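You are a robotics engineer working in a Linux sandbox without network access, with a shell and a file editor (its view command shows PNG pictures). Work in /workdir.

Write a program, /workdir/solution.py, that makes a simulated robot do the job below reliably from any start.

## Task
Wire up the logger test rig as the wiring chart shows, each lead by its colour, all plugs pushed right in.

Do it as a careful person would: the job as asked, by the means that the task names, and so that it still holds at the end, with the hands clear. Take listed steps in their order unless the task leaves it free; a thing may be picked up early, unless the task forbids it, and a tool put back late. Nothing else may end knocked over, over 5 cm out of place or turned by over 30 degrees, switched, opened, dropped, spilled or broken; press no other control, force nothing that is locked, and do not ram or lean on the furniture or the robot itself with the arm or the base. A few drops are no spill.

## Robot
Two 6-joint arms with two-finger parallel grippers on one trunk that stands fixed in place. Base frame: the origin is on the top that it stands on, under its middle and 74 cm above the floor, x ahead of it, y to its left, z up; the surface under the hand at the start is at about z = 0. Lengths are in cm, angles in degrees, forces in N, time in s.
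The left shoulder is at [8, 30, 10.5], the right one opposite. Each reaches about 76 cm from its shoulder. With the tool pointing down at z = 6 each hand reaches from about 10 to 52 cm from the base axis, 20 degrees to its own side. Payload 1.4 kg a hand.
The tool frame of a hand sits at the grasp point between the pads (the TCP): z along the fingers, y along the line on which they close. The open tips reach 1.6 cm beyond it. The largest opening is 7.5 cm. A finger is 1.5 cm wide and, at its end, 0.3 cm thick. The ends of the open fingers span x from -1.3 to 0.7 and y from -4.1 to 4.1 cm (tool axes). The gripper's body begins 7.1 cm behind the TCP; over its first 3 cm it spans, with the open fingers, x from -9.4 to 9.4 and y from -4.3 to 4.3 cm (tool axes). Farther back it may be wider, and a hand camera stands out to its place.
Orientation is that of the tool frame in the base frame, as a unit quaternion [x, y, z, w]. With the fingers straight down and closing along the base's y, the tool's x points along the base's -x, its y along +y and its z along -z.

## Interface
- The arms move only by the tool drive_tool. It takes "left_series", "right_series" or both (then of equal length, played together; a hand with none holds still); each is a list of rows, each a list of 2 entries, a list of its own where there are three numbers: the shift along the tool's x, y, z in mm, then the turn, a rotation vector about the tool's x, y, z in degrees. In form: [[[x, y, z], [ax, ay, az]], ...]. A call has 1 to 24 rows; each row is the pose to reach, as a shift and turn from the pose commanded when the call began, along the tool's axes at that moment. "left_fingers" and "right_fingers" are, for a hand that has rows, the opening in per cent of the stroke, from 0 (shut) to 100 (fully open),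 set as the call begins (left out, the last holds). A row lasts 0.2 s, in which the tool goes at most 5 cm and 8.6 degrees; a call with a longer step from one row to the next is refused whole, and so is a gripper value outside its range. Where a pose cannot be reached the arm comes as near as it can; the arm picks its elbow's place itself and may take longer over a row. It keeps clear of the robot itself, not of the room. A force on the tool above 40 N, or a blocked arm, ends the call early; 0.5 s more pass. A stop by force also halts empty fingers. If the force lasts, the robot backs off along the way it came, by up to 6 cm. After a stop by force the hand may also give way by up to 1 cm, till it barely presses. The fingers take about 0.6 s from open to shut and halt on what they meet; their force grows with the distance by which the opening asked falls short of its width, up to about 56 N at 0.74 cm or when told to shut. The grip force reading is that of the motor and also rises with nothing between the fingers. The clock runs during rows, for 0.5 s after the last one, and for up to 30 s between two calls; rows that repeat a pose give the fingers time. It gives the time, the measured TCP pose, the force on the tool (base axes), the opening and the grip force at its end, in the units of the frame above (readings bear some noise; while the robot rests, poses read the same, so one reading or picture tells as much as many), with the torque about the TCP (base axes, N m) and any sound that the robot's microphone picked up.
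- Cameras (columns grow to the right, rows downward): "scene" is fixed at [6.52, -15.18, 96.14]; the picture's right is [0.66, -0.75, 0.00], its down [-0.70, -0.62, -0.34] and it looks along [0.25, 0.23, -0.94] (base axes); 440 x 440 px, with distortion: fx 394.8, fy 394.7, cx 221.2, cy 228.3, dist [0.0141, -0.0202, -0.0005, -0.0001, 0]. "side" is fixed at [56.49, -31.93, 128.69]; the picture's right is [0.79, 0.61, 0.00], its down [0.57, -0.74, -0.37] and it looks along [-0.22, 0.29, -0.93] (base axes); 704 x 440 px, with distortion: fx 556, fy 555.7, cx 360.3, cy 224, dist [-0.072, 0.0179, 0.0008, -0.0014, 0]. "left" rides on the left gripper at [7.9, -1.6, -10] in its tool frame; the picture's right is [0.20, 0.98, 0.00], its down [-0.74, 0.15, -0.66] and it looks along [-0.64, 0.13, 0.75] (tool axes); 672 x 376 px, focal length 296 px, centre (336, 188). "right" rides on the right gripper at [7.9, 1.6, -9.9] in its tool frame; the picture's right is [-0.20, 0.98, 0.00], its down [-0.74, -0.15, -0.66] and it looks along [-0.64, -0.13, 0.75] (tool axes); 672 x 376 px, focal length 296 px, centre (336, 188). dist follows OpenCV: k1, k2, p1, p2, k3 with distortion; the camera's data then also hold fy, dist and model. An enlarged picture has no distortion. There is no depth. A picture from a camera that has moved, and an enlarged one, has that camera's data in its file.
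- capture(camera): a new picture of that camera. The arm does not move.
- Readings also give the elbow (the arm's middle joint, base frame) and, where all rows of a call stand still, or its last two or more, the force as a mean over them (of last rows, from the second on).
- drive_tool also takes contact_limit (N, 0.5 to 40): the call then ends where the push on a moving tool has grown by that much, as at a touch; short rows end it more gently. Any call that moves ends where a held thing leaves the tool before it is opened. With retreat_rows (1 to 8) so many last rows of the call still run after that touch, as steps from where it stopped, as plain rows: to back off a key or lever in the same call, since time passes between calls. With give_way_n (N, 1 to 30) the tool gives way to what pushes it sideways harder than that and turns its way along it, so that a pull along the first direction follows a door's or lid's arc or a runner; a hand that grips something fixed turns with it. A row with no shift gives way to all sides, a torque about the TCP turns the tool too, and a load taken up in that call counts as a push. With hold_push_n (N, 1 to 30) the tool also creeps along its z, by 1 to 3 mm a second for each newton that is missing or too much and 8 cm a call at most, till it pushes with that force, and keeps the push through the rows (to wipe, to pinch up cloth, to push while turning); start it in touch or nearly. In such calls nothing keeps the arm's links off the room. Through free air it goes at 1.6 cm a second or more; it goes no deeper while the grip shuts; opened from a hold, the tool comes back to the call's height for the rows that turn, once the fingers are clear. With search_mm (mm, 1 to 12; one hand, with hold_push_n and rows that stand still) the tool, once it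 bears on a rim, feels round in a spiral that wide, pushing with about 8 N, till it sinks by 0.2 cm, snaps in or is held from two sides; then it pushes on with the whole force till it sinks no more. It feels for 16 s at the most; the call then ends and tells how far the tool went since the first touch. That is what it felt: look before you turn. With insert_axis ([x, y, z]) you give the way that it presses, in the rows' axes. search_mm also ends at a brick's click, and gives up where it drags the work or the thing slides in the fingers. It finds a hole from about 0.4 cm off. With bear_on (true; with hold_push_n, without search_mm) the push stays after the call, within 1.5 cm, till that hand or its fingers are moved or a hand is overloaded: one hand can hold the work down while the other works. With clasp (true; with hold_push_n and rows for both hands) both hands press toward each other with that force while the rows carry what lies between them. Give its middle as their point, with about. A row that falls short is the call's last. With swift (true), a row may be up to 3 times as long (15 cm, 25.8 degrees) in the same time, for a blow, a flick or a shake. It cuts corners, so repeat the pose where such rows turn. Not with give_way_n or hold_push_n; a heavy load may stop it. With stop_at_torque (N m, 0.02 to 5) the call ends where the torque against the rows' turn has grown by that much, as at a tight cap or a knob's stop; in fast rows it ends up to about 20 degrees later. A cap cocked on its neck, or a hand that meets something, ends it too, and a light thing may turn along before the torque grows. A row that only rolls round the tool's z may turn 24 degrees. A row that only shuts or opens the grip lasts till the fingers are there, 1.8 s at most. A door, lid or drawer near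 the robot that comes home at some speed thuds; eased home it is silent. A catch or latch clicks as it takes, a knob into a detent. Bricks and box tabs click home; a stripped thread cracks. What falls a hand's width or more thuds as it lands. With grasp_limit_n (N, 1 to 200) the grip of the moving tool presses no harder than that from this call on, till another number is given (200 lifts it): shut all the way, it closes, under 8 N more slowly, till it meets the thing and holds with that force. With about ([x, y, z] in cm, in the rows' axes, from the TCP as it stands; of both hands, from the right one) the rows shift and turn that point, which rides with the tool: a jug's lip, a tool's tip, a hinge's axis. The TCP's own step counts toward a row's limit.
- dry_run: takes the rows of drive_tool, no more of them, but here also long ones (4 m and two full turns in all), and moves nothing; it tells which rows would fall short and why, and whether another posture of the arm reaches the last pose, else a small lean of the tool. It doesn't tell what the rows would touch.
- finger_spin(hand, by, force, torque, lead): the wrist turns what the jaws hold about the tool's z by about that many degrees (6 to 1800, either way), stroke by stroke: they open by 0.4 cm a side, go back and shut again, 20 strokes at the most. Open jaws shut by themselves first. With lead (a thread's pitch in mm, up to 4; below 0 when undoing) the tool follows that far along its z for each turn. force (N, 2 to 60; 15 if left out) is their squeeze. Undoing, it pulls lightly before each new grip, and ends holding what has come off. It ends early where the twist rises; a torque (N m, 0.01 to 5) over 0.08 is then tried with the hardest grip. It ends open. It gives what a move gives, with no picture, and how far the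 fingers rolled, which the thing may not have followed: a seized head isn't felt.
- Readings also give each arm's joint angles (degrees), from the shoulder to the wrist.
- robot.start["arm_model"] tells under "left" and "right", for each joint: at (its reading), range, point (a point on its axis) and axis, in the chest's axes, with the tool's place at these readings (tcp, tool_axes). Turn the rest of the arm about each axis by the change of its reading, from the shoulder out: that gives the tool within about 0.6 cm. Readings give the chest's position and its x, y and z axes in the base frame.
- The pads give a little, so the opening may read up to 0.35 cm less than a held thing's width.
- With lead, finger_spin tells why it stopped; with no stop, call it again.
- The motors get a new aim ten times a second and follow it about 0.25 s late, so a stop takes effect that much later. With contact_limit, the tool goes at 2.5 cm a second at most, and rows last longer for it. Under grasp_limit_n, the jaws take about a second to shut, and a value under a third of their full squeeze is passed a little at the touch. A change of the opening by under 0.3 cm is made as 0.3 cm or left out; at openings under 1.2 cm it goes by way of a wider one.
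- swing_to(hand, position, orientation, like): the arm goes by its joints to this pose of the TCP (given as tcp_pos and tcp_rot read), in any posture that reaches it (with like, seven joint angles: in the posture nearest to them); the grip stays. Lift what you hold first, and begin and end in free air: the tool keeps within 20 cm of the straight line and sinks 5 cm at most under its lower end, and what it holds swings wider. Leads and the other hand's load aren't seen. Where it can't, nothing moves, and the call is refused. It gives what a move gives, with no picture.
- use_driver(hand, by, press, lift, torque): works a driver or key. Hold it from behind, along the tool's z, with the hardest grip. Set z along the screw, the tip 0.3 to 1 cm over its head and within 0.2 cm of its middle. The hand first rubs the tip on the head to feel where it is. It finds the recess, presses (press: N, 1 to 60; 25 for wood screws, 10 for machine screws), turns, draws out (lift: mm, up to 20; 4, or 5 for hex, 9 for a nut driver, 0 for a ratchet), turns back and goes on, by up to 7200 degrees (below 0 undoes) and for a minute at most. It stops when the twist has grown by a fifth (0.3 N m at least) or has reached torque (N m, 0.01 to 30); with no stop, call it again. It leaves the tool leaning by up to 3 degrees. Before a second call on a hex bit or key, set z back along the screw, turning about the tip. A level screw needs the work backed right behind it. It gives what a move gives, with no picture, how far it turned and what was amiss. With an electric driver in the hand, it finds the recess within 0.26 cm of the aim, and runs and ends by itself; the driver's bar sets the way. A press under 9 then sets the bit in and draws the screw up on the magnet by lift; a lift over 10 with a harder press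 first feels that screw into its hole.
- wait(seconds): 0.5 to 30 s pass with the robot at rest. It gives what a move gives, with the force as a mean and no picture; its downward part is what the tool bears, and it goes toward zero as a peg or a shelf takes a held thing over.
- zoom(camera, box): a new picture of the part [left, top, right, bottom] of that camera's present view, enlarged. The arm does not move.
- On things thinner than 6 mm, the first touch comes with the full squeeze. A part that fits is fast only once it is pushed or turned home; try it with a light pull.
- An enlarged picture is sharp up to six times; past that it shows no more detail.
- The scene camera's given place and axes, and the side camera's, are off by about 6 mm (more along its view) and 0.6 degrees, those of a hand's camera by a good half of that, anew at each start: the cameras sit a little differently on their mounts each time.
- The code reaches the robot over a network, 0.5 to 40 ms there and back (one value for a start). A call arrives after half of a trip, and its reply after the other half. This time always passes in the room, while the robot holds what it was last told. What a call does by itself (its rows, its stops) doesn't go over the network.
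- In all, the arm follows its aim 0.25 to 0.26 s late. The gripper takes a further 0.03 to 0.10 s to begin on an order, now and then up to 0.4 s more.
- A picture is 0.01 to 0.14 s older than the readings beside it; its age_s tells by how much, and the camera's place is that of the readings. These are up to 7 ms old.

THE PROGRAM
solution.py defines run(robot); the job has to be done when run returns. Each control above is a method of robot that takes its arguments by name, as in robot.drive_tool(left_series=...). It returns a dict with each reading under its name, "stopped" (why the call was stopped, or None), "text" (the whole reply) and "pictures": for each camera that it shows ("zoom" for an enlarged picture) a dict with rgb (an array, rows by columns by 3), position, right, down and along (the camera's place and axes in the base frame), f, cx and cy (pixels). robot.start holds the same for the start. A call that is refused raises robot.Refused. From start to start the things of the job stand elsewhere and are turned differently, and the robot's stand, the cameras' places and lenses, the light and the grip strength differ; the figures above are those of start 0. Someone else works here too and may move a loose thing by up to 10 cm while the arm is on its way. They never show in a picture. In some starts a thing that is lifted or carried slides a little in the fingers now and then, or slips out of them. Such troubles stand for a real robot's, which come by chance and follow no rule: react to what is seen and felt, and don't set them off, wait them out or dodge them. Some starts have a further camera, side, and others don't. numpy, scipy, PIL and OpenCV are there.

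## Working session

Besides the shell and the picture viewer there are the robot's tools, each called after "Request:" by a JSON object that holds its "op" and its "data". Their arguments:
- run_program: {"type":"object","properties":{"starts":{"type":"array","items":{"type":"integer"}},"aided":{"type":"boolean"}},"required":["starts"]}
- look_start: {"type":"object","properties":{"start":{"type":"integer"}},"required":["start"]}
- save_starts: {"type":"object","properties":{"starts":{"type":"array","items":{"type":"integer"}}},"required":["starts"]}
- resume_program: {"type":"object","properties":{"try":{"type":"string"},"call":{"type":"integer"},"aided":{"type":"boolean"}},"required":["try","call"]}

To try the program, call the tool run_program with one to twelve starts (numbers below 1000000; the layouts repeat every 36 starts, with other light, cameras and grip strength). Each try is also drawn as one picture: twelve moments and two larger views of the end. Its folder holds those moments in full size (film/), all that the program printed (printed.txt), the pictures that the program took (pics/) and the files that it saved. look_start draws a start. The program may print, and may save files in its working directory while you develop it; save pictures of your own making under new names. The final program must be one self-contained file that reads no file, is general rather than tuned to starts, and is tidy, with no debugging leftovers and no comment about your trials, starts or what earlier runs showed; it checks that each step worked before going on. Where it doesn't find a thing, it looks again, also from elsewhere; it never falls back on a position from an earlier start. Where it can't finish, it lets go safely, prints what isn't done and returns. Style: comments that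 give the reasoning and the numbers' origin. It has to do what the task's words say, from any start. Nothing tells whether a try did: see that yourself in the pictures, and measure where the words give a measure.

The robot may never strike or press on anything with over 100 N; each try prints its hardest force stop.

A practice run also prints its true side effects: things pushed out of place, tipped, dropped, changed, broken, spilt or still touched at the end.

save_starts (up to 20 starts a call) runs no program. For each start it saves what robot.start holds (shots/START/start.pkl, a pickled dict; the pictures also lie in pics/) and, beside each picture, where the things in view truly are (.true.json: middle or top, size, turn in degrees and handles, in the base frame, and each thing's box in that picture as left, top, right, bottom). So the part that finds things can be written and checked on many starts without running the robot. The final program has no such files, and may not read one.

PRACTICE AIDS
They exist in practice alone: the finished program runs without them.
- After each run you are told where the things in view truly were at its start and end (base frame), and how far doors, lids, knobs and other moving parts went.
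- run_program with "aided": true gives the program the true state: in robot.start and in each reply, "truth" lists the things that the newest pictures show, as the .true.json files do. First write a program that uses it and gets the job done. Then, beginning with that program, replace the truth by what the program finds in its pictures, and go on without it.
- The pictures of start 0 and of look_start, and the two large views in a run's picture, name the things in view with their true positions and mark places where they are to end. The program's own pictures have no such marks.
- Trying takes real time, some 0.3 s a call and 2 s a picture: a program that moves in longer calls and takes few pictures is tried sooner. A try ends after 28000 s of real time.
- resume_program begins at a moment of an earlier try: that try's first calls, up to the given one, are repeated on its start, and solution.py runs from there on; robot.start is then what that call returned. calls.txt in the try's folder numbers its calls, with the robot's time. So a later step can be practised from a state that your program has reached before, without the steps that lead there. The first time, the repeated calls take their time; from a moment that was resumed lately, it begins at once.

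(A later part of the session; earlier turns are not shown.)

```bash
cd /workdir/dev; ls; wc -l p*.py; cat p1_base.py p2_arm.py
```

```text
L.py
build.sh
cal0.pkl
cal12.pkl
cal5.pkl
errmodel.py
errmodel2.py
errmodel_g.py
feat.pkl
geo.py
kin.py
lg.py
mk.sh
mont.py
old
ortho.py
p1_base.py
p2_arm.py
p3_rig.py
p4_see.py
p5_grip.py
p6_job.py
plane0.pkl
plane12.pkl
plane5.pkl
rec.py
sfm.py
sfm0.pkl
sfm0b.pkl
sfm12.pkl
sfm12b.pkl
sfm5.pkl
sfm5b.pkl
show.py
sift_ba.py
sv_13.pkl
sv_17.pkl
sv_20.pkl
sv_26.pkl
sv_29.pkl
sv_33.pkl
sv_34.pkl
sv_4.pkl
sv_7.pkl
t_b.py
t_c.py
t_cal.py
t_col.py
t_dims.py
t_dims2.py
t_f.py
t_f2.py
t_fric.py
t_g.py
t_geo.py
t_h.py
t_k.py
t_m.py
t_p.py
t_q.py
t_r.py
t_sp.py
tab.py
trueposes.pkl
v
x1.py
x2.py
x3.py
x4.py
x5.py
x6.py
x7.py
x8.py
  164 p1_base.py
  210 p2_arm.py
  193 p3_rig.py
  336 p4_see.py
   83 p5_grip.py
  373 p6_job.py
 1359 total
import functools
import itertools

import cv2
import numpy as np
from scipy import ndimage
from scipy.spatial.transform import Rotation

# ---------------------------------------------------------------------------------------------
# The things of the job. Lengths are in cm; the sizes were measured in hand-camera pictures.
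# ---------------------------------------------------------------------------------------------

# All places are given in the rig's frame: x into the sockets, y to the left along their row, z up
# from the bench, with the origin under the logger's middle socket.
# Sockets are 3.4 apart within a unit and 5.8 across units.
SOCKETS = {
    'SUPPLY PWR': 28.6, 'SUPPLY GND': 25.2, 'SENSOR SDA': 19.4, 'SENSOR SCL': 16.0,
    'LOGGER PWR': 10.2, 'LOGGER GND': 6.8, 'LOGGER SDA': 3.4, 'LOGGER SCL': 0.0,
    'LOGGER TX': -3.4, 'LOGGER RX': -6.8, 'LOGGER PPS': -10.2,
    'RECEIVER TX': -16.0, 'RECEIVER RX': -19.4, 'RECEIVER PPS': -22.8}
SOCKET_Z = 4.6
RIG_BOX = np.array([[-0.05, -25.3, 0], [10, 31.1, 8.3]])      # the four units; their base plate is 0.5 wider
SCREWS_Y = (21.3, 14.1, 12.1, -12.1, -14.1, -24.7)   # lower corners of the three dark fronts
SCREW_Z = 1.4
LANDMARKS = np.array([[0, y, SOCKET_Z] for y in SOCKETS.values()] + [[-0.025, y, SCREW_Z] for y in SCREWS_Y])

# The wiring chart that stands behind the rig, line by line.
CHART = {
    'red': ('SUPPLY PWR', 'LOGGER PWR'),
    'black': ('SUPPLY GND', 'LOGGER GND'),
    'blue': ('SENSOR SDA', 'LOGGER SDA'),
    'yellow': ('SENSOR SCL', 'LOGGER SCL'),
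    'green': ('LOGGER TX', 'RECEIVER RX'),
    'orange': ('LOGGER RX', 'RECEIVER TX'),
    'white': ('LOGGER PPS', 'RECEIVER PPS')}

HANDS = ('left', 'right')


class Trouble(Exception):
    """A step did not work out. The job then tidies up, looks again and tries anew."""


# ---------------------------------------------------------------------------------------------
# Geometry. Poses are 4 x 4 matrices.
# ---------------------------------------------------------------------------------------------

def rot(vector):
    """Rotation matrix of a rotation vector in degrees."""
    return cv2.Rodrigues(np.radians(np.asarray(vector, float)))[0]


def rotvec(matrix):
    return Rotation.from_matrix(matrix).as_rotvec(degrees=True)


def pose(position=(0, 0, 0), rotation=np.eye(3)):
    T = np.eye(4)
    T[:3, :3], T[:3, 3] = rotation, position
    return T


def inv(T):
    return pose(-T[:3, :3].T @ T[:3, 3], T[:3, :3].T)


def apply(T, points):
    return np.asarray(points, float) @ T[:3, :3].T + T[:3, 3]


def shifted(T, by):
    return pose(T[:3, 3] + by, T[:3, :3])


def nudge(values):
    """The pose of a shift (cm) and a rotation vector (degrees)."""
    return pose(values[:3], rot(values[3:]))


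def difference(A, B):
    """Shift and rotation vector, in the axes that both are given in, that take pose B to pose A."""
    return np.r_[A[:3, 3] - B[:3, 3], rotvec(A[:3, :3] @ B[:3, :3].T)]


def heading(T):
    """Direction of a frame's x axis seen from above, in degrees."""
    return np.degrees(np.arctan2(T[1, 0], T[0, 0]))


def wrap(angle):
    return (angle + 180) % 360 - 180


def route(start, ends, step, turn):
    """Poses along straight lines through `ends`, at most `step` cm and `turn` degrees apart."""
    path = [start]
    for end in ends:
        start, way = path[-1], difference(end, path[-1])
        count = int(max(np.linalg.norm(way[:3]) / step, np.linalg.norm(way[3:]) / turn)) + 1
        path += [pose(start[:3, 3] + way[:3] * k / count, rot(way[3:] * k / count) @ start[:3, :3])
                 for k in range(1, count + 1)]
    return path[1:]


def tool_axes(yaw, tilt):
    """Fingers down, closing across the heading `yaw`, their tips leaning ahead by `tilt`."""
    return rot([0, 0, yaw]) @ rot([0, -tilt, 0]) @ np.diag([-1.0, 1.0, -1.0])


class View:
    """One hand-camera picture, with the arm's state and the best estimate of where it was taken."""

    def __init__(self, picture, arm):
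        self.rgb = np.ascontiguousarray(picture['rgb'])
        self.arm, self.joints, self.opening = arm, arm.joints, arm.opening
        self.f = picture['f']
        # The given centre counts from the picture's corner, arrays count from its first pixel's middle.
        self.centre = np.array([picture['cx'], picture['cy']]) - 0.5
        axes = np.stack([picture['right'], picture['down'], picture['along']], axis=1)
        self.read = pose(picture['position'], Rotation.from_matrix(axes).as_matrix())
        self.lash = arm.lash
        self.T = arm.camera_of(self)

    def shares(self):
        return paint_shares(self.rgb, self.arm.wood)

    def tones(self):
        """The square root evens out the edges of dark and of bright things."""
        return cv2.GaussianBlur(np.sqrt(self.rgb.astype(np.float32)), (0, 0), 0.8)

    def blind(self):
        return blind(self)

    def project(self, points, T=None):
        local = apply(inv(self.T if T is None else T), points)
        return local[..., :2] / np.maximum(local[..., 2:], 0.5) * self.f + self.centre

    def rays(self, pixels):
        pixels = np.asarray(pixels, float)
        return np.concatenate([(pixels - self.centre) / self.f, np.ones_like(pixels[..., :1])], -1) @ self.T[:3, :3].T

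    def slopes(self, points):
        """How the points' pixels move per cm that the points move: an array of 2 x 3 matrices."""
        local = apply(inv(self.T), points)
        J = np.zeros((len(local), 2, 3))
        J[:, 0, 0] = J[:, 1, 1] = 1
        J[:, :, 2] = -local[:, :2] / local[:, 2:]
        return (J * (self.f / local[:, 2])[:, None, None]) @ self.T[:3, :3].T

    def inside(self, pixels, margin=0):
        size = np.array(self.rgb.shape[1::-1])
        return ((pixels >= margin) & (pixels <= size - 1 - margin)).all(axis=-1)

    def flatten(self, image, origin, across, down, size):
        """The picture as it would look printed on the plane origin + column * across + row * down."""
        K = np.array([[self.f, 0, self.centre[0]], [0, self.f, self.centre[1]], [0, 0, 1]])
        H = K @ self.T[:3, :3].T @ np.stack([across, down, origin - self.T[:3, 3]], axis=1)
        flat = cv2.warpPerspective(image, H, size, flags=cv2.INTER_LINEAR | cv2.WARP_INVERSE_MAP)
        columns, rows = np.meshgrid(np.arange(size[0]), np.arange(size[1]))
        flat[H[2, 0] * columns + H[2, 1] * rows + H[2, 2] < 1] = 0      # behind the camera
        return flat


# ---------------------------------------------------------------------------------------------
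# The arms
# ---------------------------------------------------------------------------------------------

class Arm:
    """Kinematics and motion of one arm, in true poses rather than in those that the motors read.

    `errors` holds what lies between the two, and is fitted to pictures by Calibration.
    """
    JOINTS = [0, 1, 3, 4, 5, 6]     # the readings list seven joints, of which the third is fixed
    BASE, OFFSETS, SAG, MOUNT = slice(0, 6), slice(6, 12), slice(12, 15), slice(15, 21)
    # BASE: the robot's place (cm) and turn (degrees) in the rig's frame. OFFSETS: of each joint
    # (degrees). SAG: of the three lifting joints (degrees per N m). MOUNT: the camera's shift and
    # turn on the hand. The spreads follow the robot's data sheet.
    USUAL = np.r_[-45, np.zeros(11), 0.04, 0.07, 0.25, np.zeros(6)]
    SPREAD = np.r_[50, 50, 0.6, 1.0, 1.0, 20, 0.1, 1.0, 1.0, 2.0, 2.0, 2.0, 0.02, 0.03, 0.1,
                   0.25, 0.25, 0.4, 0.35, 0.35, 0.35]
    # Measured on the arm: free play of the first joint to either side (degrees), how far each joint
    # trails its command through friction (degrees), and the joints' stiffness (N m per radian).
    LASH = 0.16
    FRICTION = np.array([0.2, 0.42, 0.4, 0.35, 0.3, 0.25])
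    STIFFNESS = np.array([80, 80, 80, 10, 10, 10])
    TRIM = np.array([0, -0.1, -0.15, 0, 0, 0])      # first guess of what offsets the droop (degrees)

    def __init__(self, robot, name):
        self.robot, self.name = robot, name
        self.side = 1 if name == 'left' else -1
        model, chest = robot.start['arm_model'][name], np.array(robot.start['chest position'])
        self.zero = np.array(model['at'])[self.JOINTS]
        self.limits = np.array(model['range'])[self.JOINTS]
        self.points = np.array(model['point'])[self.JOINTS] + chest
        axes = np.array(model['axis'])[self.JOINTS]
        self.axes = axes / np.linalg.norm(axes, axis=1, keepdims=True)
        tool = Rotation.from_matrix(np.array(model['tool_axes']).T).as_matrix()
        self.tool_at_zero = pose(np.array(model['tcp']) + chest, tool)
        self.errors = self.USUAL.copy()
        self.trim = self.TRIM.copy()
        self.calibration, self.wood = Calibration(self), None
        self.joints, self.lash = self.zero, 0.0
        self.take(robot.start)
        self.aim = self.read        # the pose last commanded, on which the next rows build
        self.lens = View(robot.start['pictures'][name], self)
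        self.mount = inv(self.read) @ self.lens.read

    def take(self, reply):
        name, before = self.name, self.joints
        self.reply = reply
        self.opening = reply[name + '_width']
        # The joints are given to 0.1 degrees only; the tool's pose, given to 0.01 cm, sharpens them.
        read = pose(reply[name + '_tcp_pos'], Rotation.from_quat(reply[name + '_tcp_rot']).as_matrix())
        joints = np.array(reply[name + '_joint angles'])[self.JOINTS]
        now, J = self.jacobian(joints)
        weights = 1 / np.repeat([0.012, 0.06], 3)
        J, miss = weights[:, None] * J, weights * difference(read, now)
        self.joints = joints + np.linalg.solve(J.T @ J + np.eye(6) / 0.04 ** 2, J.T @ miss)
        self.read = self.chain(self.joints)[0]
        self.lash = float(np.clip(self.lash + before[0] - self.joints[0], -self.LASH, self.LASH))

    # -- kinematics

    def chain(self, joints):
        """The tool's pose in the base frame, and each joint's axis and a point on it."""
        T, axes, points = np.eye(4), [], []
        for axis, point, angle in zip(self.axes, self.points, joints - self.zero):
            axes.append(T[:3, :3] @ axis)
            points.append(T[:3, :3] @ point + T[:3, 3])
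            R = rot(axis * angle)
            T = T @ pose(point - R @ point, R)
        return T @ self.tool_at_zero, np.array(axes), np.array(points)

    def jacobian(self, joints):
        """The tool's pose, and its shift (cm) and turn (degrees) per degree of each joint."""
        T, axes, points = self.chain(joints)
        return T, np.hstack([np.radians(np.cross(axes, T[:3, 3] - points)), axes]).T

    def gravity(self, joints):
        """Torque of the arm's own weight on the three lifting joints (N m).

        The masses (kg) of upper arm, forearm and hand are rough: the sag per N m is fitted.
        """
        T, axes, points = self.chain(joints)
        loads = [((points[1] + points[2]) / 2, 1.2), ((points[2] + points[3]) / 2, 1.0),
                 (0.7 * points[4] + 0.3 * T[:3, 3], 1.2)]
        levers = [sum(mass * (middle - points[j]) for middle, mass in loads[j - 1:]) for j in (1, 2, 3)]
        return 0.0981 * np.cross(axes[1:4], levers)[:, 2] * -1

    def true_joints(self, joints, lash):
        return joints + self.errors[self.OFFSETS] + np.r_[lash, self.errors[self.SAG] * self.gravity(joints), 0, 0]

    @property
    def base(self):
        return nudge(self.errors[self.BASE])

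    @property
    def tool(self):
        return self.base @ self.chain(self.true_joints(self.joints, self.lash))[0]

    @property
    def camera_on_tool(self):
        return self.mount @ nudge(self.errors[self.MOUNT])

    def camera_of(self, view):
        hand = self.base @ self.chain(self.true_joints(view.joints, view.lash))[0]
        return hand @ inv(self.chain(view.joints)[0]) @ view.read @ nudge(self.errors[self.MOUNT])

    def solve(self, T, joints=None):
        """The joint readings at which the tool truly is at T, and what they miss it by.

        The miss is in cm, with 3 degrees counting as 1 cm.
        """
        joints = self.joints if joints is None else joints
        goal, weights = inv(self.base) @ T, np.repeat([1, 1 / 3], 3)
        for _ in range(50):
            now, J = self.jacobian(self.true_joints(joints, self.lash))
            J, miss = weights[:, None] * J, weights * difference(goal, now)
            step = np.linalg.solve(J.T @ J + 1e-4 * np.eye(6), J.T @ miss)
            joints, before = np.clip(joints + step * 25 / max(25, np.abs(step).max()), *self.limits.T), joints
            if np.abs(joints - before).max() < 0.003:
                break
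        return joints, np.linalg.norm(miss)

    def reaches(self, T):
        """Whether the arm gets to a pose with 2 degrees to spare at every joint."""
        joints, miss = self.solve(T, self.zero)
        return miss < 0.05 and min((joints - self.limits[:, 0]).min(), (self.limits[:, 1] - joints).min()) > 2

    def leaning(self, position, yaw=0, tilt=4):
        """The most upright pose at this place, from `tilt` on, that the arm reaches; else None."""
        poses = (pose(position, tool_axes(yaw, t)) for t in range(tilt, 50, 4))
        return next(filter(self.reaches, poses), None)

    def yielding(self, joints, push, point):
        """How far the joints give when the hand pushes with `push` N along x at a point."""
        T, J = self.jacobian(joints)
        force = self.base[0, :3] * push
        moment = np.cross(apply(inv(self.base), point) - T[:3, 3], force)
        return np.degrees((np.degrees(J[:3].T @ force) + J[3:].T @ moment) / 100 / self.STIFFNESS)

    # -- senses and motion

    def look(self, within=1.0):
        """A whole picture. The landmarks in it refine the arm's errors and tell the first joint's play."""
        view = View(self.robot.capture(camera=self.name)['pictures'][self.name], self)
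        if self.calibration.add(view, within):
            self.lash = float(np.clip(self.lash + view.play[0], -2 * self.LASH, 2 * self.LASH))
        return view

    def zoom(self, point, width):
        """An enlarged picture that is `width` cm wide at the point."""
        camera = self.tool @ self.camera_on_tool
        size = np.array(self.lens.rgb.shape[1::-1])
        half = size / 2 * np.clip(width * self.lens.f / np.linalg.norm(point - camera[:3, 3]) / size[0], 1 / 6, 1)
        middle = np.clip(self.lens.project(point, camera), half, size - half)
        box = [int(v) for v in np.r_[middle - half, middle + half]]
        return View(self.robot.zoom(camera=self.name, box=box)['pictures']['zoom'], self)

    def play(self, poses, opening=None):
        """Commands these poses of the base frame, one a row, and notes what was heard meanwhile."""
        options = {} if opening is None else {self.name + '_fingers': float(opening / 7.5 * 100)}
        poses, self.heard = route(self.aim, poses, 4.8, 8.3), ''      # a row's limits: 5 cm, 8.6 degrees
        for first in range(0, len(poses), 24):      # 24 rows fit in a call
            part = poses[first:first + 24]
            local = [inv(self.aim) @ T for T in part]
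            rows = [[(10 * T[:3, 3]).tolist(), rotvec(T[:3, :3]).tolist()] for T in local]
            self.take(self.robot.drive_tool(**{self.name + '_series': rows}, **options))
            self.heard += str(self.reply.get('heard', ''))
            if self.reply['stopped'] or 'out of reach' in self.reply['text']:
                self.aim = self.read
                raise Trouble(self.reply['stopped'] or 'a pose was out of reach')
            self.aim = part[-1]

    def follow(self, poses, pushes=None, point=None, opening=None):
        """Takes the tool through true poses, one a row, pushing along x at `point` with `pushes` N.

        Each joint is commanded ahead by its friction, and by what the push will bend it back.
        """
        joints, lash, lead, commands = self.joints, self.lash, np.zeros(6), []
        for k, T in enumerate(poses):
            before, joints = joints, self.solve(T, joints)[0]
            way = np.tanh((joints - before) / 0.04)
            lead = lead * (1 - np.abs(way)) + way * self.FRICTION
            lash = lash * (1 - abs(way[0])) - way[0] * self.LASH
            goal = joints + [self.lash - lash, 0, 0, 0, 0, 0]
            bend = 0 if pushes is None else self.yielding(goal, pushes[k], point)
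            commands.append(self.chain(goal + self.trim + lead + bend)[0])
        self.play(commands, opening)
        return goal - self.joints

    def move(self, *targets, step=3.0, opening=None):
        """Goes through true poses in straight lines, `step` cm a row, and learns from the miss."""
        miss = self.follow(route(self.tool, targets, step, 6) + [targets[-1]], opening=opening)
        self.trim = np.clip(self.trim + 0.2 * np.clip(miss, -0.4, 0.4), -0.6, 0.6)

    def settle(self, T, within=0.12):
        """Gets to within about a millimetre of a pose: each try scatters by that much."""
        for _ in range(4):
            if np.linalg.norm(difference(self.tool, T)[:3]) < within:
                break
            self.move(T, step=0.5)

    def fingers(self, opening):
        self.play([self.aim] * 3, opening)

    def swing(self, T):
        """Goes to a true pose by the joints. Unlike rows, this sets the command to a known pose."""
        self.aim = self.chain(self.solve(T, self.zero)[0])[0]
        self.take(self.robot.swing_to(hand=self.name, position=self.aim[:3, 3].tolist(),
                                      orientation=Rotation.from_matrix(self.aim[:3, :3]).as_quat().tolist()))
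```

```bash
cd /workdir/dev; cat p3_rig.py p4_see.py
```

```text
# ---------------------------------------------------------------------------------------------
# Finding the rig, and the arms' errors with it
# ---------------------------------------------------------------------------------------------

FRONT_SCALE = 16        # px per cm at which the rig's front is searched


def ring_pattern(levels, radius, blur):
    """A round pattern whose brightness is given as (out to this radius, level) pairs."""
    half = int(radius * FRONT_SCALE)
    fine = (np.arange(-4 * half - 2, 4 * half + 2) + 0.5) / (4 * FRONT_SCALE)
    distance = np.hypot(*np.meshgrid(fine, fine))
    pattern = np.select([distance < reach for reach, _ in levels], [level for _, level in levels])
    pattern = cv2.resize(pattern.astype(np.float32), (2 * half + 1,) * 2, interpolation=cv2.INTER_AREA)
    return cv2.GaussianBlur(pattern, (0, 0), blur * FRONT_SCALE)


def socket_pattern(on_white, blur, size=1.0):
    """A black disc of radius 0.78 with a bright rim, and a bright ring round the 0.22 hole."""
    levels = [(0.22, 0.1), (0.30, 0.6), (0.78, 0.0), (0.87, 0.8), (9, 0.9 if on_white else 0.2)]
    return ring_pattern([(reach * size, level) for reach, level in levels], 1.15 * size, blur)


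def front_picture(view, origin, height):
    """Grey picture of an upright plane 90 cm wide from its top left corner, and a pixel's place."""
    across, down = np.array([0, -1, 0]) / FRONT_SCALE, np.array([0, 0, -1]) / FRONT_SCALE
    grey = cv2.cvtColor(view.rgb, cv2.COLOR_RGB2GRAY).astype(np.float32)
    # Smoothed to the search's own scale, so that thin rings do not fall between its pixels.
    nearest = abs(origin[0] - view.T[0, 3]) + 3
    grey = cv2.GaussianBlur(grey, (0, 0), max(0.3, 0.4 * view.f / nearest / FRONT_SCALE))
    flat = view.flatten(grey, origin, across, down, (90 * FRONT_SCALE, int(height * FRONT_SCALE)))
    return flat, lambda column, row: origin + column * across + row * down


def peak(scores, row, column):
    """Place of a maximum to a fraction of a pixel, from a parabola through its neighbours."""
    def vertex(a, b, c):
        return 0.5 * (a - c) / min(a - 2 * b + c, -1e-6)
    return column + vertex(*scores[row, column - 1:column + 2]), row + vertex(*scores[row - 1:row + 2, column])


def socket_candidates(view):
    """Pixels that look like sockets on an upright front somewhere ahead of the robot."""
    # Any plane will do: a wrong one only changes the sockets' size.
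    flat, place = front_picture(view, np.array([view.T[0, 3] + 25, view.T[1, 3] + 45, 16]), 26)
    best = np.zeros(flat.shape, np.float32)
    for size, on_white in itertools.product((0.65, 0.75, 0.87, 1.0, 1.15, 1.32, 1.52), (False, True)):
        pattern = socket_pattern(on_white, 0.06, size)
        half = len(pattern) // 2
        scores = cv2.matchTemplate(flat, pattern, cv2.TM_CCOEFF_NORMED)
        best = np.maximum(best, np.pad(scores, half))
    dark = cv2.erode(flat, np.ones((13, 13))) < 0.45 * np.median(view.rgb)     # not the wood's grain
    rows, columns = np.nonzero((best == ndimage.maximum_filter(best, 21)) & (best > 0.6) & dark)
    pixels = view.project(np.array([place(c, r) for r, c in zip(rows, columns)]).reshape(-1, 3))
    return pixels[view.inside(pixels, 5)]


def match_row(view):
    """Names the sockets in a picture by their uneven spacing; gives [(index, pixel)].

    Rays through sockets, cut at the sockets' height, give the row as seen from above, but for a
    distortion that comes of the camera's unknown error. So the row is grown from two neighbours,
    each further socket being expected from the last few.
    """
    pixels = socket_candidates(view)
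    rays = view.rays(pixels)
    pixels, rays = pixels[rays[:, 2] < -0.1], rays[rays[:, 2] < -0.1]
    spots = (view.T[:3, 3] + rays * ((SOCKET_Z - view.T[2, 3]) / rays[:, 2:])) @ [1, 1j, 0]
    row = LANDMARKS[:len(SOCKETS), 1]
    guesses = []
    for a, b in itertools.permutations(range(len(spots)), 2):
        span = (spots[a] - spots[b]) / 3.4j
        if not 0.7 < abs(span) < 1.4 or abs(np.angle(span, deg=True)) > 25:
            continue
        for first in np.flatnonzero(np.diff(row) > -4):
            hits = {first: a, first + 1: b}
            for index in sorted(set(range(len(row))) - set(hits), key=lambda i: abs(i - first - 0.5)):
                near, *_, far = sorted(hits, key=lambda i: abs(i - index))[:3]
                share = (row[index] - row[near]) / (row[near] - row[far])
                gaps = np.abs(spots[hits[near]] + share * (spots[hits[near]] - spots[hits[far]]) - spots)
                if gaps.min() < min(0.2 + 0.05 * abs(row[index] - row[near]), 0.7):
                    hits[index] = gaps.argmin()
            guesses.append(set(hits.items()))
    best = max(guesses, key=len, default=set())
    rival = max((len(guess) for guess in guesses if not guess & best), default=0)
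    return [(index, pixels[k]) for index, k in best] if len(best) >= max(8, rival + 2) else []


def find_landmarks(view, within):
    """Sockets and screws no farther than `within` from where they are expected: [(index, pixel)]."""
    top = SOCKET_Z + 3.5
    flat, place = front_picture(view, np.array([0, 45, top]), top + 2)
    found = []
    for index, mark in enumerate(LANDMARKS):
        ray = mark - view.T[:3, 3]
        distance = np.linalg.norm(ray)
        if ray[0] / distance < 0.45 or not view.inside(view.project(mark), 1.2 * view.f / distance):
            continue
        blur = max(0.04, 0.6 * distance / view.f)       # the lens spreads a point over about a pixel
        if index < len(SOCKETS):
            pattern, least = socket_pattern(index < 2, blur), 0.72
        else:
            pattern, least = ring_pattern([(0.24, 1.0), (9, 0.0)], 0.45, blur), 0.8
        half = len(pattern) // 2
        reach = half + int(within * FRONT_SCALE) + 1
        column, row = round((45 - mark[1]) * FRONT_SCALE), round((top - mark[2]) * FRONT_SCALE)
        scores = cv2.matchTemplate(flat[row - reach:row + reach + 1, column - reach:column + reach + 1],
                                   pattern, cv2.TM_CCOEFF_NORMED)
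        r, c = np.unravel_index(scores.argmax(), scores.shape)
        if scores[r, c] > least and 0 < min(r, c) and max(r, c) < len(scores) - 1:
            c, r = peak(scores, r, c)
            found.append((index, view.project(place(column - reach + half + c, row - reach + half + r))))
    return found


class Calibration:
    """Fits one arm's errors, and with them its place before the rig, to all landmarks it has seen."""
    # Each picture is off a little on its own (degrees at each joint): play, and the readings' rounding.
    PLAY = np.array([0.08, 0.03, 0.03, 0.06, 0.06, 0.06])

    def __init__(self, arm):
        self.arm = arm
        self.sightings = []

    def linearise(self, view, found):
        """Pixel residuals of a view's landmarks, and their slopes by the arm's errors."""
        arm = self.arm
        view.T, base = arm.camera_of(view), arm.base
        marks = LANDMARKS[[index for index, _ in found]]
        _, axes, points = arm.chain(arm.true_joints(view.joints, view.lash))

        def turns(axes, points):
            return np.radians(np.cross(axes[None], marks[:, None] - points))

        def shifts(axes):
            return np.broadcast_to(axes, (len(marks), 3, 3))

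        joints = turns(axes @ base[:3, :3].T, apply(base, points))
        camera = view.T[:3, :3].T
        motions = np.concatenate([shifts(np.eye(3)), turns(np.eye(3), base[:3, 3]), joints,
                                  joints[:, 1:4] * arm.gravity(view.joints)[:, None],
                                  shifts(camera), turns(camera, view.T[:3, 3])], axis=1)
        slopes = -view.slopes(marks) @ motions.transpose(0, 2, 1)
        return (view.project(marks) - [pixel for _, pixel in found]).ravel(), slopes.reshape(2 * len(marks), -1)

    def weights(self, view, residuals, slopes, noise):
        """Inverse covariance of a view's residuals: pixel noise plus play, outliers counting less."""
        play = slopes[:, Arm.OFFSETS] * self.PLAY
        spread = np.full(len(residuals), noise * np.sqrt(view.f / 296))
        for _ in range(3):
            W = np.linalg.inv(np.diag(spread ** 2) + play @ play.T)
            own = np.linalg.norm((spread ** 2 * (W @ residuals)).reshape(-1, 2), axis=1).repeat(2)
            spread = np.maximum(spread, own / 1.5)
        return W

    def fit(self, sightings, noises):
        """One Gauss-Newton step for each pixel noise given: a large one first keeps the steps tame."""
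        arm = self.arm
        for noise in noises:
            H = np.diag(Arm.SPREAD ** -2.0)
            g = H @ (arm.errors - Arm.USUAL)
            for view, found in sightings:
                residuals, slopes = self.linearise(view, found)
                weighted = slopes.T @ self.weights(view, residuals, slopes, noise)
                H, g = H + weighted @ slopes, g + weighted @ residuals
            arm.errors = arm.errors - np.linalg.solve(H, g)

    def place(self, view, found):
        """Sets the view's pose, with the share of its residuals that is the play's."""
        arm = self.arm
        residuals, slopes = self.linearise(view, found)
        weights = self.weights(view, residuals, slopes, 0.15)
        view.play = -self.PLAY ** 2 * (slopes[:, Arm.OFFSETS].T @ weights @ residuals)
        joints = arm.true_joints(view.joints, view.lash)
        view.T = arm.base @ arm.chain(joints + view.play)[0] @ inv(arm.base @ arm.chain(joints)[0]) @ view.T

    def add(self, view, within):
        """Takes in a view's landmarks, if it shows any. The first view needs no guess of the rig's place."""
        if not self.sightings:
            row = match_row(view)
            if not row:
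                return False
            self.fit([(view, row)], (100, 100, 100, 2, 2, 2))
            view.T, within = self.arm.camera_of(view), 0.8
        found = find_landmarks(view, within)
        if len(found) < 3:
            return False
        self.sightings.append((view, found))
        self.fit(self.sightings, (3, 0.15, 0.15) if len(self.sightings) < 8 else (0.15,))
        self.place(view, found)
        return True


# ---------------------------------------------------------------------------------------------
# Seeing leads and plugs
# ---------------------------------------------------------------------------------------------

# A plug's frame: x along the pin, origin in the front face of its six-sided body, which lies on a
# flat at roll 0. Behind the body a cone narrows to the cable.
BODY_LENGTH, BODY_CORNER, BODY_FLAT = 2.55, 0.693, 0.6
CONE_LENGTH, CONE_WIDE, CONE_NARROW = 0.89, 0.40, 0.28
PIN_LENGTH, PIN_RADIUS, CABLE_RADIUS = 1.35, 0.17, 0.2

# A finger in the tool's frame, from its tip to its root, as (z, x of its front edge, thickness).
# Its pad is flat and its rear edge straight. Measured in pictures from the other hand's camera.
FINGER = np.array([[1.57, -0.45, 0.3], [0, -1.9, 0.65], [-2, -3.7, 1.1], [-4, -5.9, 1.9],
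                   [-5.3, -9.4, 2.5], [-8, -9.4, 2.8]])
FINGER_REAR = 0.75

# Each paint as a stretch in the plane of log(red / green) and log(blue / green), from its glossy to
# its matt look. The bench's wood is the origin, which takes out the camera's colour cast.
PAINTS = {'wood': ((0.0, 0.05), (0.05, -0.15)), 'grey': ((-0.06, 0.24), (-0.28, 0.38)),
          'red': ((0.35, 0.27), (1.4, 0.0)), 'orange': ((0.24, -0.1), (0.62, -1.4)),
          'yellow': ((-0.06, -0.45), (0.0, -2.0)), 'green': ((-0.6, -0.05), (-1.4, -0.5)),
          'blue': ((-0.5, 0.68), (-1.0, 1.2))}


def bench_points(view, height, step=1):
    """Where the rays through the picture's pixels meet a level plane."""
    rows, columns = view.rgb.shape[:2]
    rays = view.rays(np.stack(np.meshgrid(np.arange(0, columns, step), np.arange(0, rows, step)), axis=-1))
    return view.T[:3, 3] + rays * ((height - view.T[2, 3]) / np.minimum(rays[..., 2:], -1e-3))


def outline(view, shapes, margin=0):
    """Mask of convex shapes, each given by points in the rig's frame, grown by `margin` pixels."""
    mask = np.zeros(view.rgb.shape[:2], np.uint8)
    for points in shapes:
        hull = cv2.convexHull(np.clip(view.project(points), -1e5, 1e5).astype(np.float32))
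        cv2.fillConvexPoly(mask, np.round(hull * 16).astype(np.int32), 1, shift=4)
    return cv2.dilate(mask, np.ones((2 * margin + 1,) * 2)) > 0


def finger_shapes(tool, opening):
    """Both fingers as convex pieces."""
    cuts = [[[x, y + opening / 2, z] for x in (front, FINGER_REAR) for y in (0, thickness)]
            for z, front, thickness in FINGER]
    return [apply(tool, np.array(a + b) * [1, side, 1]) for a, b in zip(cuts, cuts[1:]) for side in (1, -1)]


def behind_fingers(view, points):
    """Whether a finger is in the way from the camera to each point."""
    camera = view.arm.camera_on_tool
    local = apply(camera @ inv(view.T), points)
    rays = camera[:3, 3] - local
    x, y, z = (local[:, None] + rays[:, None] * np.arange(0.005, 0.6, 0.005)[:, None]).transpose(2, 0, 1)
    depth, front, thickness = FINGER[::-1].T
    within = (z < depth[-1]) & (x < FINGER_REAR) & (x > np.interp(z, depth, front))
    beside = np.abs(y) - view.opening / 2
    return (within & (beside > 0) & (beside < np.interp(z, depth, thickness))).any(axis=1)


def blind(view):
    """The part of a picture in which the hand or the rig hides the bench."""
    shapes = finger_shapes(view.T @ inv(view.arm.camera_on_tool), view.opening)
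    # The rig goes in as short lengths, since parts of it may lie behind the camera.
    (front, right, _), (back, left, top) = RIG_BOX + [[-0.5, -0.5, 0], [0, 0.5, 0]]
    cuts = np.linspace(right, left, 15)
    lengths = [np.array(list(itertools.product((front, back), ends, (0, top)))) for ends in zip(cuts, cuts[1:])]
    shapes += [corners for corners in lengths if apply(inv(view.T), corners)[:, 2].min() > 0.5]
    return outline(view, shapes, int(view.f / 130))


def wood_colour(view):
    """Mean look of the bench before the rig, or None if the picture shows too little of it."""
    points = bench_points(view, 0, 4)
    bare = (np.abs(points[..., :2] - [-13, 5]) < [13, 33]).all(axis=-1) & ~blind(view)[::4, ::4]
    return np.median(view.rgb[::4, ::4][bare], axis=0) if bare.mean() > 0.1 else None


def paint_shares(rgb, wood):
    """For each lead's colour, and for the wood, how surely each pixel shows it (0 to 1)."""
    logs = np.log(cv2.GaussianBlur(rgb.astype(np.float32), (0, 0), 0.7) / np.float32(wood) + 0.03)
    chroma = (logs[..., 0] - logs[..., 1]) + 1j * (logs[..., 2] - logs[..., 1])
    weights = {}
    for name, (glossy, matt) in PAINTS.items():
        glossy, run = complex(*glossy), complex(*matt) - complex(*glossy)
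        distance = np.abs(chroma - glossy - run * np.clip(((chroma - glossy) / run).real, 0, 1))
        weights[name] = np.exp(-distance / 0.04)
    # Below a third of the wood's brightness, a weak tint is grain or stray light on something black.
    light = logs.mean(axis=-1)
    weights['grey'] += np.exp(-np.maximum(light + 1.25, 0) / 0.06 - np.maximum(np.abs(chroma) - 0.35, 0) / 0.04)
    total = sum(weights.values()) + 1e-30
    shares = {name: weight / total for name, weight in weights.items()}
    grey = shares.pop('grey')
    # White in the shade and black in a gleam are both about as bright as the wood.
    shares['white'] = grey * np.clip((light + 0.65) / 0.3, 0, 1)
    shares['black'] = grey * np.clip((0.35 - light) / 0.3, 0, 1)
    return shares


def plug_shapes(T, cable=1.0):
    """A plug's body, its cone and the start of its cable, as convex pieces."""
    angles = np.radians(np.arange(6) * 60)
    ring = np.c_[np.zeros(6), np.cos(angles), np.sin(angles)]
    end = BODY_LENGTH + CONE_LENGTH
    pieces = [((0, BODY_CORNER), (BODY_LENGTH, BODY_CORNER)), ((BODY_LENGTH, CONE_WIDE), (end, CONE_NARROW)),
              ((end, CABLE_RADIUS), (end + cable, CABLE_RADIUS))]
    return [apply(T, np.vstack([ring * radius - [back, 0, 0] for back, radius in piece])) for piece in pieces]


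def lying(middle, yaw):
    """Pose of a plug that lies flat on the bench."""
    return pose([middle[0], middle[1], BODY_FLAT], rot([0, 0, yaw])) @ pose([BODY_LENGTH / 2, 0, 0])


def middle_of(plug):
    return apply(plug, [-BODY_LENGTH / 2, 0, 0])


def apart(plug, other):
    return np.linalg.norm(middle_of(plug) - middle_of(other))


def match_outline(view, share, guesses, reach):
    """Slides the outline of each guessed plug over the picture, `reach` cm at most.

    The score is the share of the colour inside the outline less that in a band round it.
    Gives the best score, its guess, and the shift in pixels.
    """
    middle = middle_of(guesses[0])
    scale = view.f / apply(inv(view.T), middle)[2] / 12        # pixels to a cell; a cell is 1/12 cm
    half, slide = 42, int(reach * 12)
    centre = view.project(middle)
    warp = np.c_[scale * np.eye(2), centre - scale * (half + slide)]
    smooth = cv2.GaussianBlur(share, (0, 0), scale / 2) if scale > 1.5 else share
    patch = cv2.warpAffine(smooth, warp, (2 * (half + slide) + 1,) * 2, flags=cv2.INTER_LINEAR | cv2.WARP_INVERSE_MAP)
    best = (-1, None, None)
    for guess in guesses:
        body, tail = np.zeros((2, 2 * half + 1, 2 * half + 1), np.uint8)
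        for mask, points in zip((body, tail, tail), plug_shapes(guess)):
            hull = cv2.convexHull(((view.project(points) - centre) / scale + half).astype(np.float32))
            cv2.fillConvexPoly(mask, np.round(hull * 16).astype(np.int32), 1, shift=4)
        inside = body | tail
        band = cv2.dilate(body, np.ones((9, 9))) & ~cv2.dilate(inside, np.ones((3, 3))) & 1
        tail &= ~body
        pattern = 0.8 * body / max(body.sum(), 1) + 0.2 * tail / max(tail.sum(), 1) - band / max(band.sum(), 1)
        _, score, _, at = cv2.minMaxLoc(cv2.matchTemplate(patch, pattern.astype(np.float32), cv2.TM_CCORR))
        if score > best[0]:
            best = (score, guess, (np.array(at) - slide) * scale)
    return best


def thickness_of(mask):
    return cv2.distanceTransform(mask.astype(np.uint8), cv2.DIST_L2, 5)


def spot_plugs(view, colours, least=0.55):
    """Plugs of these colours that lie on the bench: [(score, colour, pose)], the best first."""
    points = bench_points(view, BODY_FLAT)
    per_cm = view.f / apply(inv(view.T), points)[..., 2]
    distance = np.linalg.norm(points - view.T[:3, 3], axis=-1)
    # Left out: far or grazing parts of the view, and whatever is over 4 cm wide, like circuit boards.
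    bulky = thickness_of((view.shares['wood'] < 0.5) & ~view.blind) > 2 * per_cm
    usable = (distance < min(50, 3 * view.T[2, 3])) & (thickness_of(~bulky) > 2.5 * per_cm)
    if {'black', 'white'} & set(colours):
        rivals = sorted({*colours, 'black', 'white'})       # a black plug gleams, so these two compete
    else:
        rivals = colours
    found = []
    for colour in rivals:
        share = np.where(view.blind, 0, view.shares[colour]).astype(np.float32)
        thickness = usable * thickness_of(share > 0.5) / per_cm     # a plug is thrice as thick as a cable
        for _ in range(8):
            at = np.unravel_index(thickness.argmax(), thickness.shape)
            if thickness[at] < 0.3:
                break
            seed, yaws = points[at], np.arange(-180, 180, 15)
            for reach in (1.2, 0.4):
                thickness[(np.abs(points[..., 0] - seed[0]) < 1) & (np.abs(points[..., 1] - seed[1]) < 1)] = 0
                score, guess, shift = match_outline(view, share, [lying(seed, yaw) for yaw in yaws], reach)
                ray = view.rays(view.project(seed) + shift)
                seed = view.T[:3, 3] + ray * (BODY_FLAT - view.T[2, 3]) / ray[2]
                yaws = heading(guess) + np.arange(-9, 10, 3)
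                if score < least - 0.15:
                    break
            if score > least:
                found.append((score, colour, lying(seed, heading(guess))))
    found.sort(key=lambda item: -item[0])
    return [item for k, item in enumerate(found)
            if item[1] in colours and all(apart(item[2], other[2]) > 1.1 for other in found[:k])]


def plug_edges(camera):
    """Points on a plug's edges that face a camera (given in the plug's frame), and the edges' directions."""
    angles = np.radians(np.arange(7) * 60)
    front = np.c_[np.zeros(7), np.cos(angles), np.sin(angles)] * BODY_CORNER
    rear = front - [BODY_LENGTH, 0, 0]
    normals = (front[:-1] + front[1:]) / 2
    facing = ((camera - normals) * normals).sum(axis=1) > 0.4
    edges = []
    for k in range(6):
        if facing[k] or facing[k - 1]:
            edges.append((front[k], rear[k], 10))
        if facing[k] or camera[0] > 0:
            edges.append((front[k], front[k + 1], 5))
        if facing[k] or camera[0] < -BODY_LENGTH:
            edges.append((rear[k], rear[k + 1], 5))
    across = np.cross([1, 0, 0], camera)
    across /= np.linalg.norm(across)
    for side in (across, -across):
        edges.append((side * CONE_WIDE - [BODY_LENGTH, 0, 0], side * CONE_NARROW - [BODY_LENGTH + CONE_LENGTH, 0, 0], 5))
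        edges.append((side * PIN_RADIUS + [0.3, 0, 0], side * PIN_RADIUS + [PIN_LENGTH - PIN_RADIUS, 0, 0], 4))
    points = np.vstack([a + np.outer((np.arange(n) + 1) / (n + 1), b - a) for a, b, n in edges])
    directions = np.vstack([np.tile((b - a) / np.linalg.norm(b - a), (n, 1)) for a, b, n in edges])
    # The plug hides a point if the ray from it to the camera passes through cable, cone or body.
    rays = (camera - points) / np.linalg.norm(camera - points, axis=1, keepdims=True)
    way = points[:, None] + rays[:, None] * np.arange(0.15, 3, 0.1)[:, None]
    radius = np.interp(-way[..., 0] - BODY_LENGTH, [-BODY_LENGTH, 0, 0.01, CONE_LENGTH, CONE_LENGTH + 0.01],
                       [0.58, 0.58, CONE_WIDE - 0.04, CONE_NARROW - 0.04, CABLE_RADIUS], left=0)
    seen = (np.hypot(way[..., 1], way[..., 2]) > radius).all(axis=1)
    return points[seen], directions[seen]


def edge_profiles(view, points, directions, reach):
    """How sharply the picture changes across each expected edge, up to `reach` pixels to either side.

    Gives the offsets in pixels, the sharpness at each, and the edges' normals in the picture.
    """
    pixels = view.project(points)
    along = view.project(points + 0.01 * directions) - pixels
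    along /= np.linalg.norm(along, axis=1, keepdims=True) + 1e-9
    normals = along @ [[0, 1], [-1, 0]]
    offsets = np.arange(-reach - 0.5, reach + 1, 0.5)
    grid = (pixels[:, None, None] + offsets[:, None, None] * normals[:, None, None]
            + np.linspace(-1, 1, 5)[:, None] * view.f / 400 * along[:, None, None]).astype(np.float32)
    lines = cv2.remap(view.tones, grid.reshape(len(points), -1, 2), None, cv2.INTER_LINEAR,
                      borderMode=cv2.BORDER_REPLICATE).reshape(*grid.shape[:3], 3).mean(axis=2)
    return offsets[1:-1], np.linalg.norm(lines[:, 2:] - lines[:, :-2], axis=-1), normals


def pull_of_edges(offsets, sharpness, expected, spread):
    """Where each edge lies, taken as the sharpness near where it is expected, and how strong it is there."""
    peaks = np.maximum(sharpness - ndimage.uniform_filter1d(sharpness, 15, axis=1), 0)
    peaks = np.minimum(peaks.max(axis=1, keepdims=True), 0.25) * peaks / (peaks.max(axis=1, keepdims=True) + 1e-6)
    weights = np.sqrt(peaks + 1e-9) * (peaks > 0.02) * np.exp(-0.5 * ((offsets - expected[:, None]) / spread) ** 2)
    total = weights.sum(axis=1) + 1e-9
    return weights @ offsets / total, total


def edge_terms(view, plug, axes, width):
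    """For the edges of a plug that a view shows: how they move with the plug, and their profiles."""
    points, directions = plug_edges(apply(inv(plug), view.T[:3, 3]))
    points, directions = apply(plug, points), directions @ plug[:3, :3].T
    seen = view.inside(view.project(points), 3) & ~behind_fingers(view, points)
    if seen.sum() < 20:
        return None
    points, directions = points[seen], directions[seen]
    offsets, sharpness, normals = edge_profiles(view, points, directions, 3 * width + 4)
    motions = np.concatenate([np.broadcast_to(axes, (len(points), 3, 3)),
                              np.radians(np.cross(axes, points[:, None] - middle_of(plug)))], axis=1)
    return np.einsum('np,npk,njk->nj', normals, view.slopes(points), motions), offsets, sharpness, width


def fit_plug(views, guess, spread, start=0.15):
    """Draws a plug's model onto the edges in some pictures.

    `spread` is the doubt in the guess, as shifts (cm) and turns (degrees) about the plug's middle;
    edges pull from `start` cm off at first. Gives the pose, and how well the edges agree (0 to 1).
    """
    middle = pose([-BODY_LENGTH / 2, 0, 0])
    prior, change, plug = np.diag(np.asarray(spread, float) ** -2), np.zeros(6), guess
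    firsts = [max(start * view.f / np.linalg.norm(guess[:3, 3] - view.T[:3, 3]), 1.5) for view in views]
    for widths in np.geomspace(firsts, 1.2, 5):
        terms = [edge_terms(view, plug, guess[:3, :3].T, width) for view, width in zip(views, widths)]
        if not any(terms):
            return guess, 0.0
        step = np.zeros(6)
        for _ in range(6):
            H, g, strengths = prior, -prior @ change, []
            for J, offsets, sharpness, width in filter(None, terms):
                found, strength = pull_of_edges(offsets, sharpness, J @ step, width)
                weighted = J.T * strength / (strength + 0.3) / width ** 2
                H, g, strengths = H + weighted @ J, g + weighted @ found, np.r_[strengths, strength]
            step = np.linalg.solve(H, g)
        change = change + step
        plug = guess @ middle @ nudge(change) @ inv(middle)
    return plug, float(np.mean(np.minimum(strengths / 1.5, 1)))


def colour_match(view, colour, plug):
    """The share of a colour on what is seen of a plug's body, and in a narrow band round it."""
    per_cm = view.f / np.linalg.norm(plug[:3, 3] - view.T[:3, 3])
    fingers = outline(view, finger_shapes(view.T @ inv(view.arm.camera_on_tool), view.opening))
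    shapes = plug_shapes(plug)
    body = outline(view, shapes[:1]) & ~fingers
    band = outline(view, shapes[:1], int(0.2 * per_cm) + 2) & ~outline(view, shapes, 1) & ~fingers
    return [view.shares[colour][part].mean() if part.any() else 0.0 for part in (body, band)]


def surroundings(view, plug):
    """The share of bare wood in a band 1 cm wide round a plug."""
    per_cm = view.f / np.linalg.norm(plug[:3, 3] - view.T[:3, 3])
    near, far = (outline(view, plug_shapes(plug), int(margin * per_cm)) for margin in (0.25, 1.0))
    band = far & ~near & ~view.blind
    return view.shares['wood'][band].mean() if band.any() else 0.0


def lying_plugs(view, colour):
    """Plugs of one colour that lie on the bench in full view: [(merit, pose)]."""
    found = []
    for score, _, guess in spot_plugs(view, [colour]):
        plug, edges = fit_plug([view], guess, [0.3, 0.3, 0.03, 10, 1, 6])
        wood = surroundings(view, plug)
        whole = view.inside(view.project(apply(plug, [[-4, 0, 0], [0.5, 0, 0]]))).all()
        if whole and edges > 0.8 and wood > 0.45:
            found.append((score + 0.3 * edges + 0.3 * wood, plug))
    return found


def distinct(sightings):
    """The best sighting of each plug, the best first."""
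    ranked = sorted(sightings, key=lambda sighting: -sighting[0])
    return [plug for k, (_, plug) in enumerate(ranked) if all(apart(plug, other) > 1.1 for _, other in ranked[:k])]


def free_sides(view, plug):
    """How far from a lying plug's axis the bench is bare where the fingertips come down: left, right."""
    along, aside = np.arange(-2.4, -0.5, 0.1), np.arange(0.95, 2.5, 0.05)
    level = pose([*plug[:2, 3], CABLE_RADIUS], rot([0, 0, heading(plug)]))
    gaps = []
    for side in (1, -1):
        pixels = view.project(apply(level, [[[x, side * y, 0] for x in along] for y in aside]))
        wood = cv2.remap(view.shares['wood'], pixels.astype(np.float32), None, cv2.INTER_LINEAR, borderValue=1)
        taken = (wood < 0.3).mean(axis=1) > 0.15
        gaps.append(aside[taken.argmax()] if taken.any() else aside[-1])
    return np.array(gaps)
```

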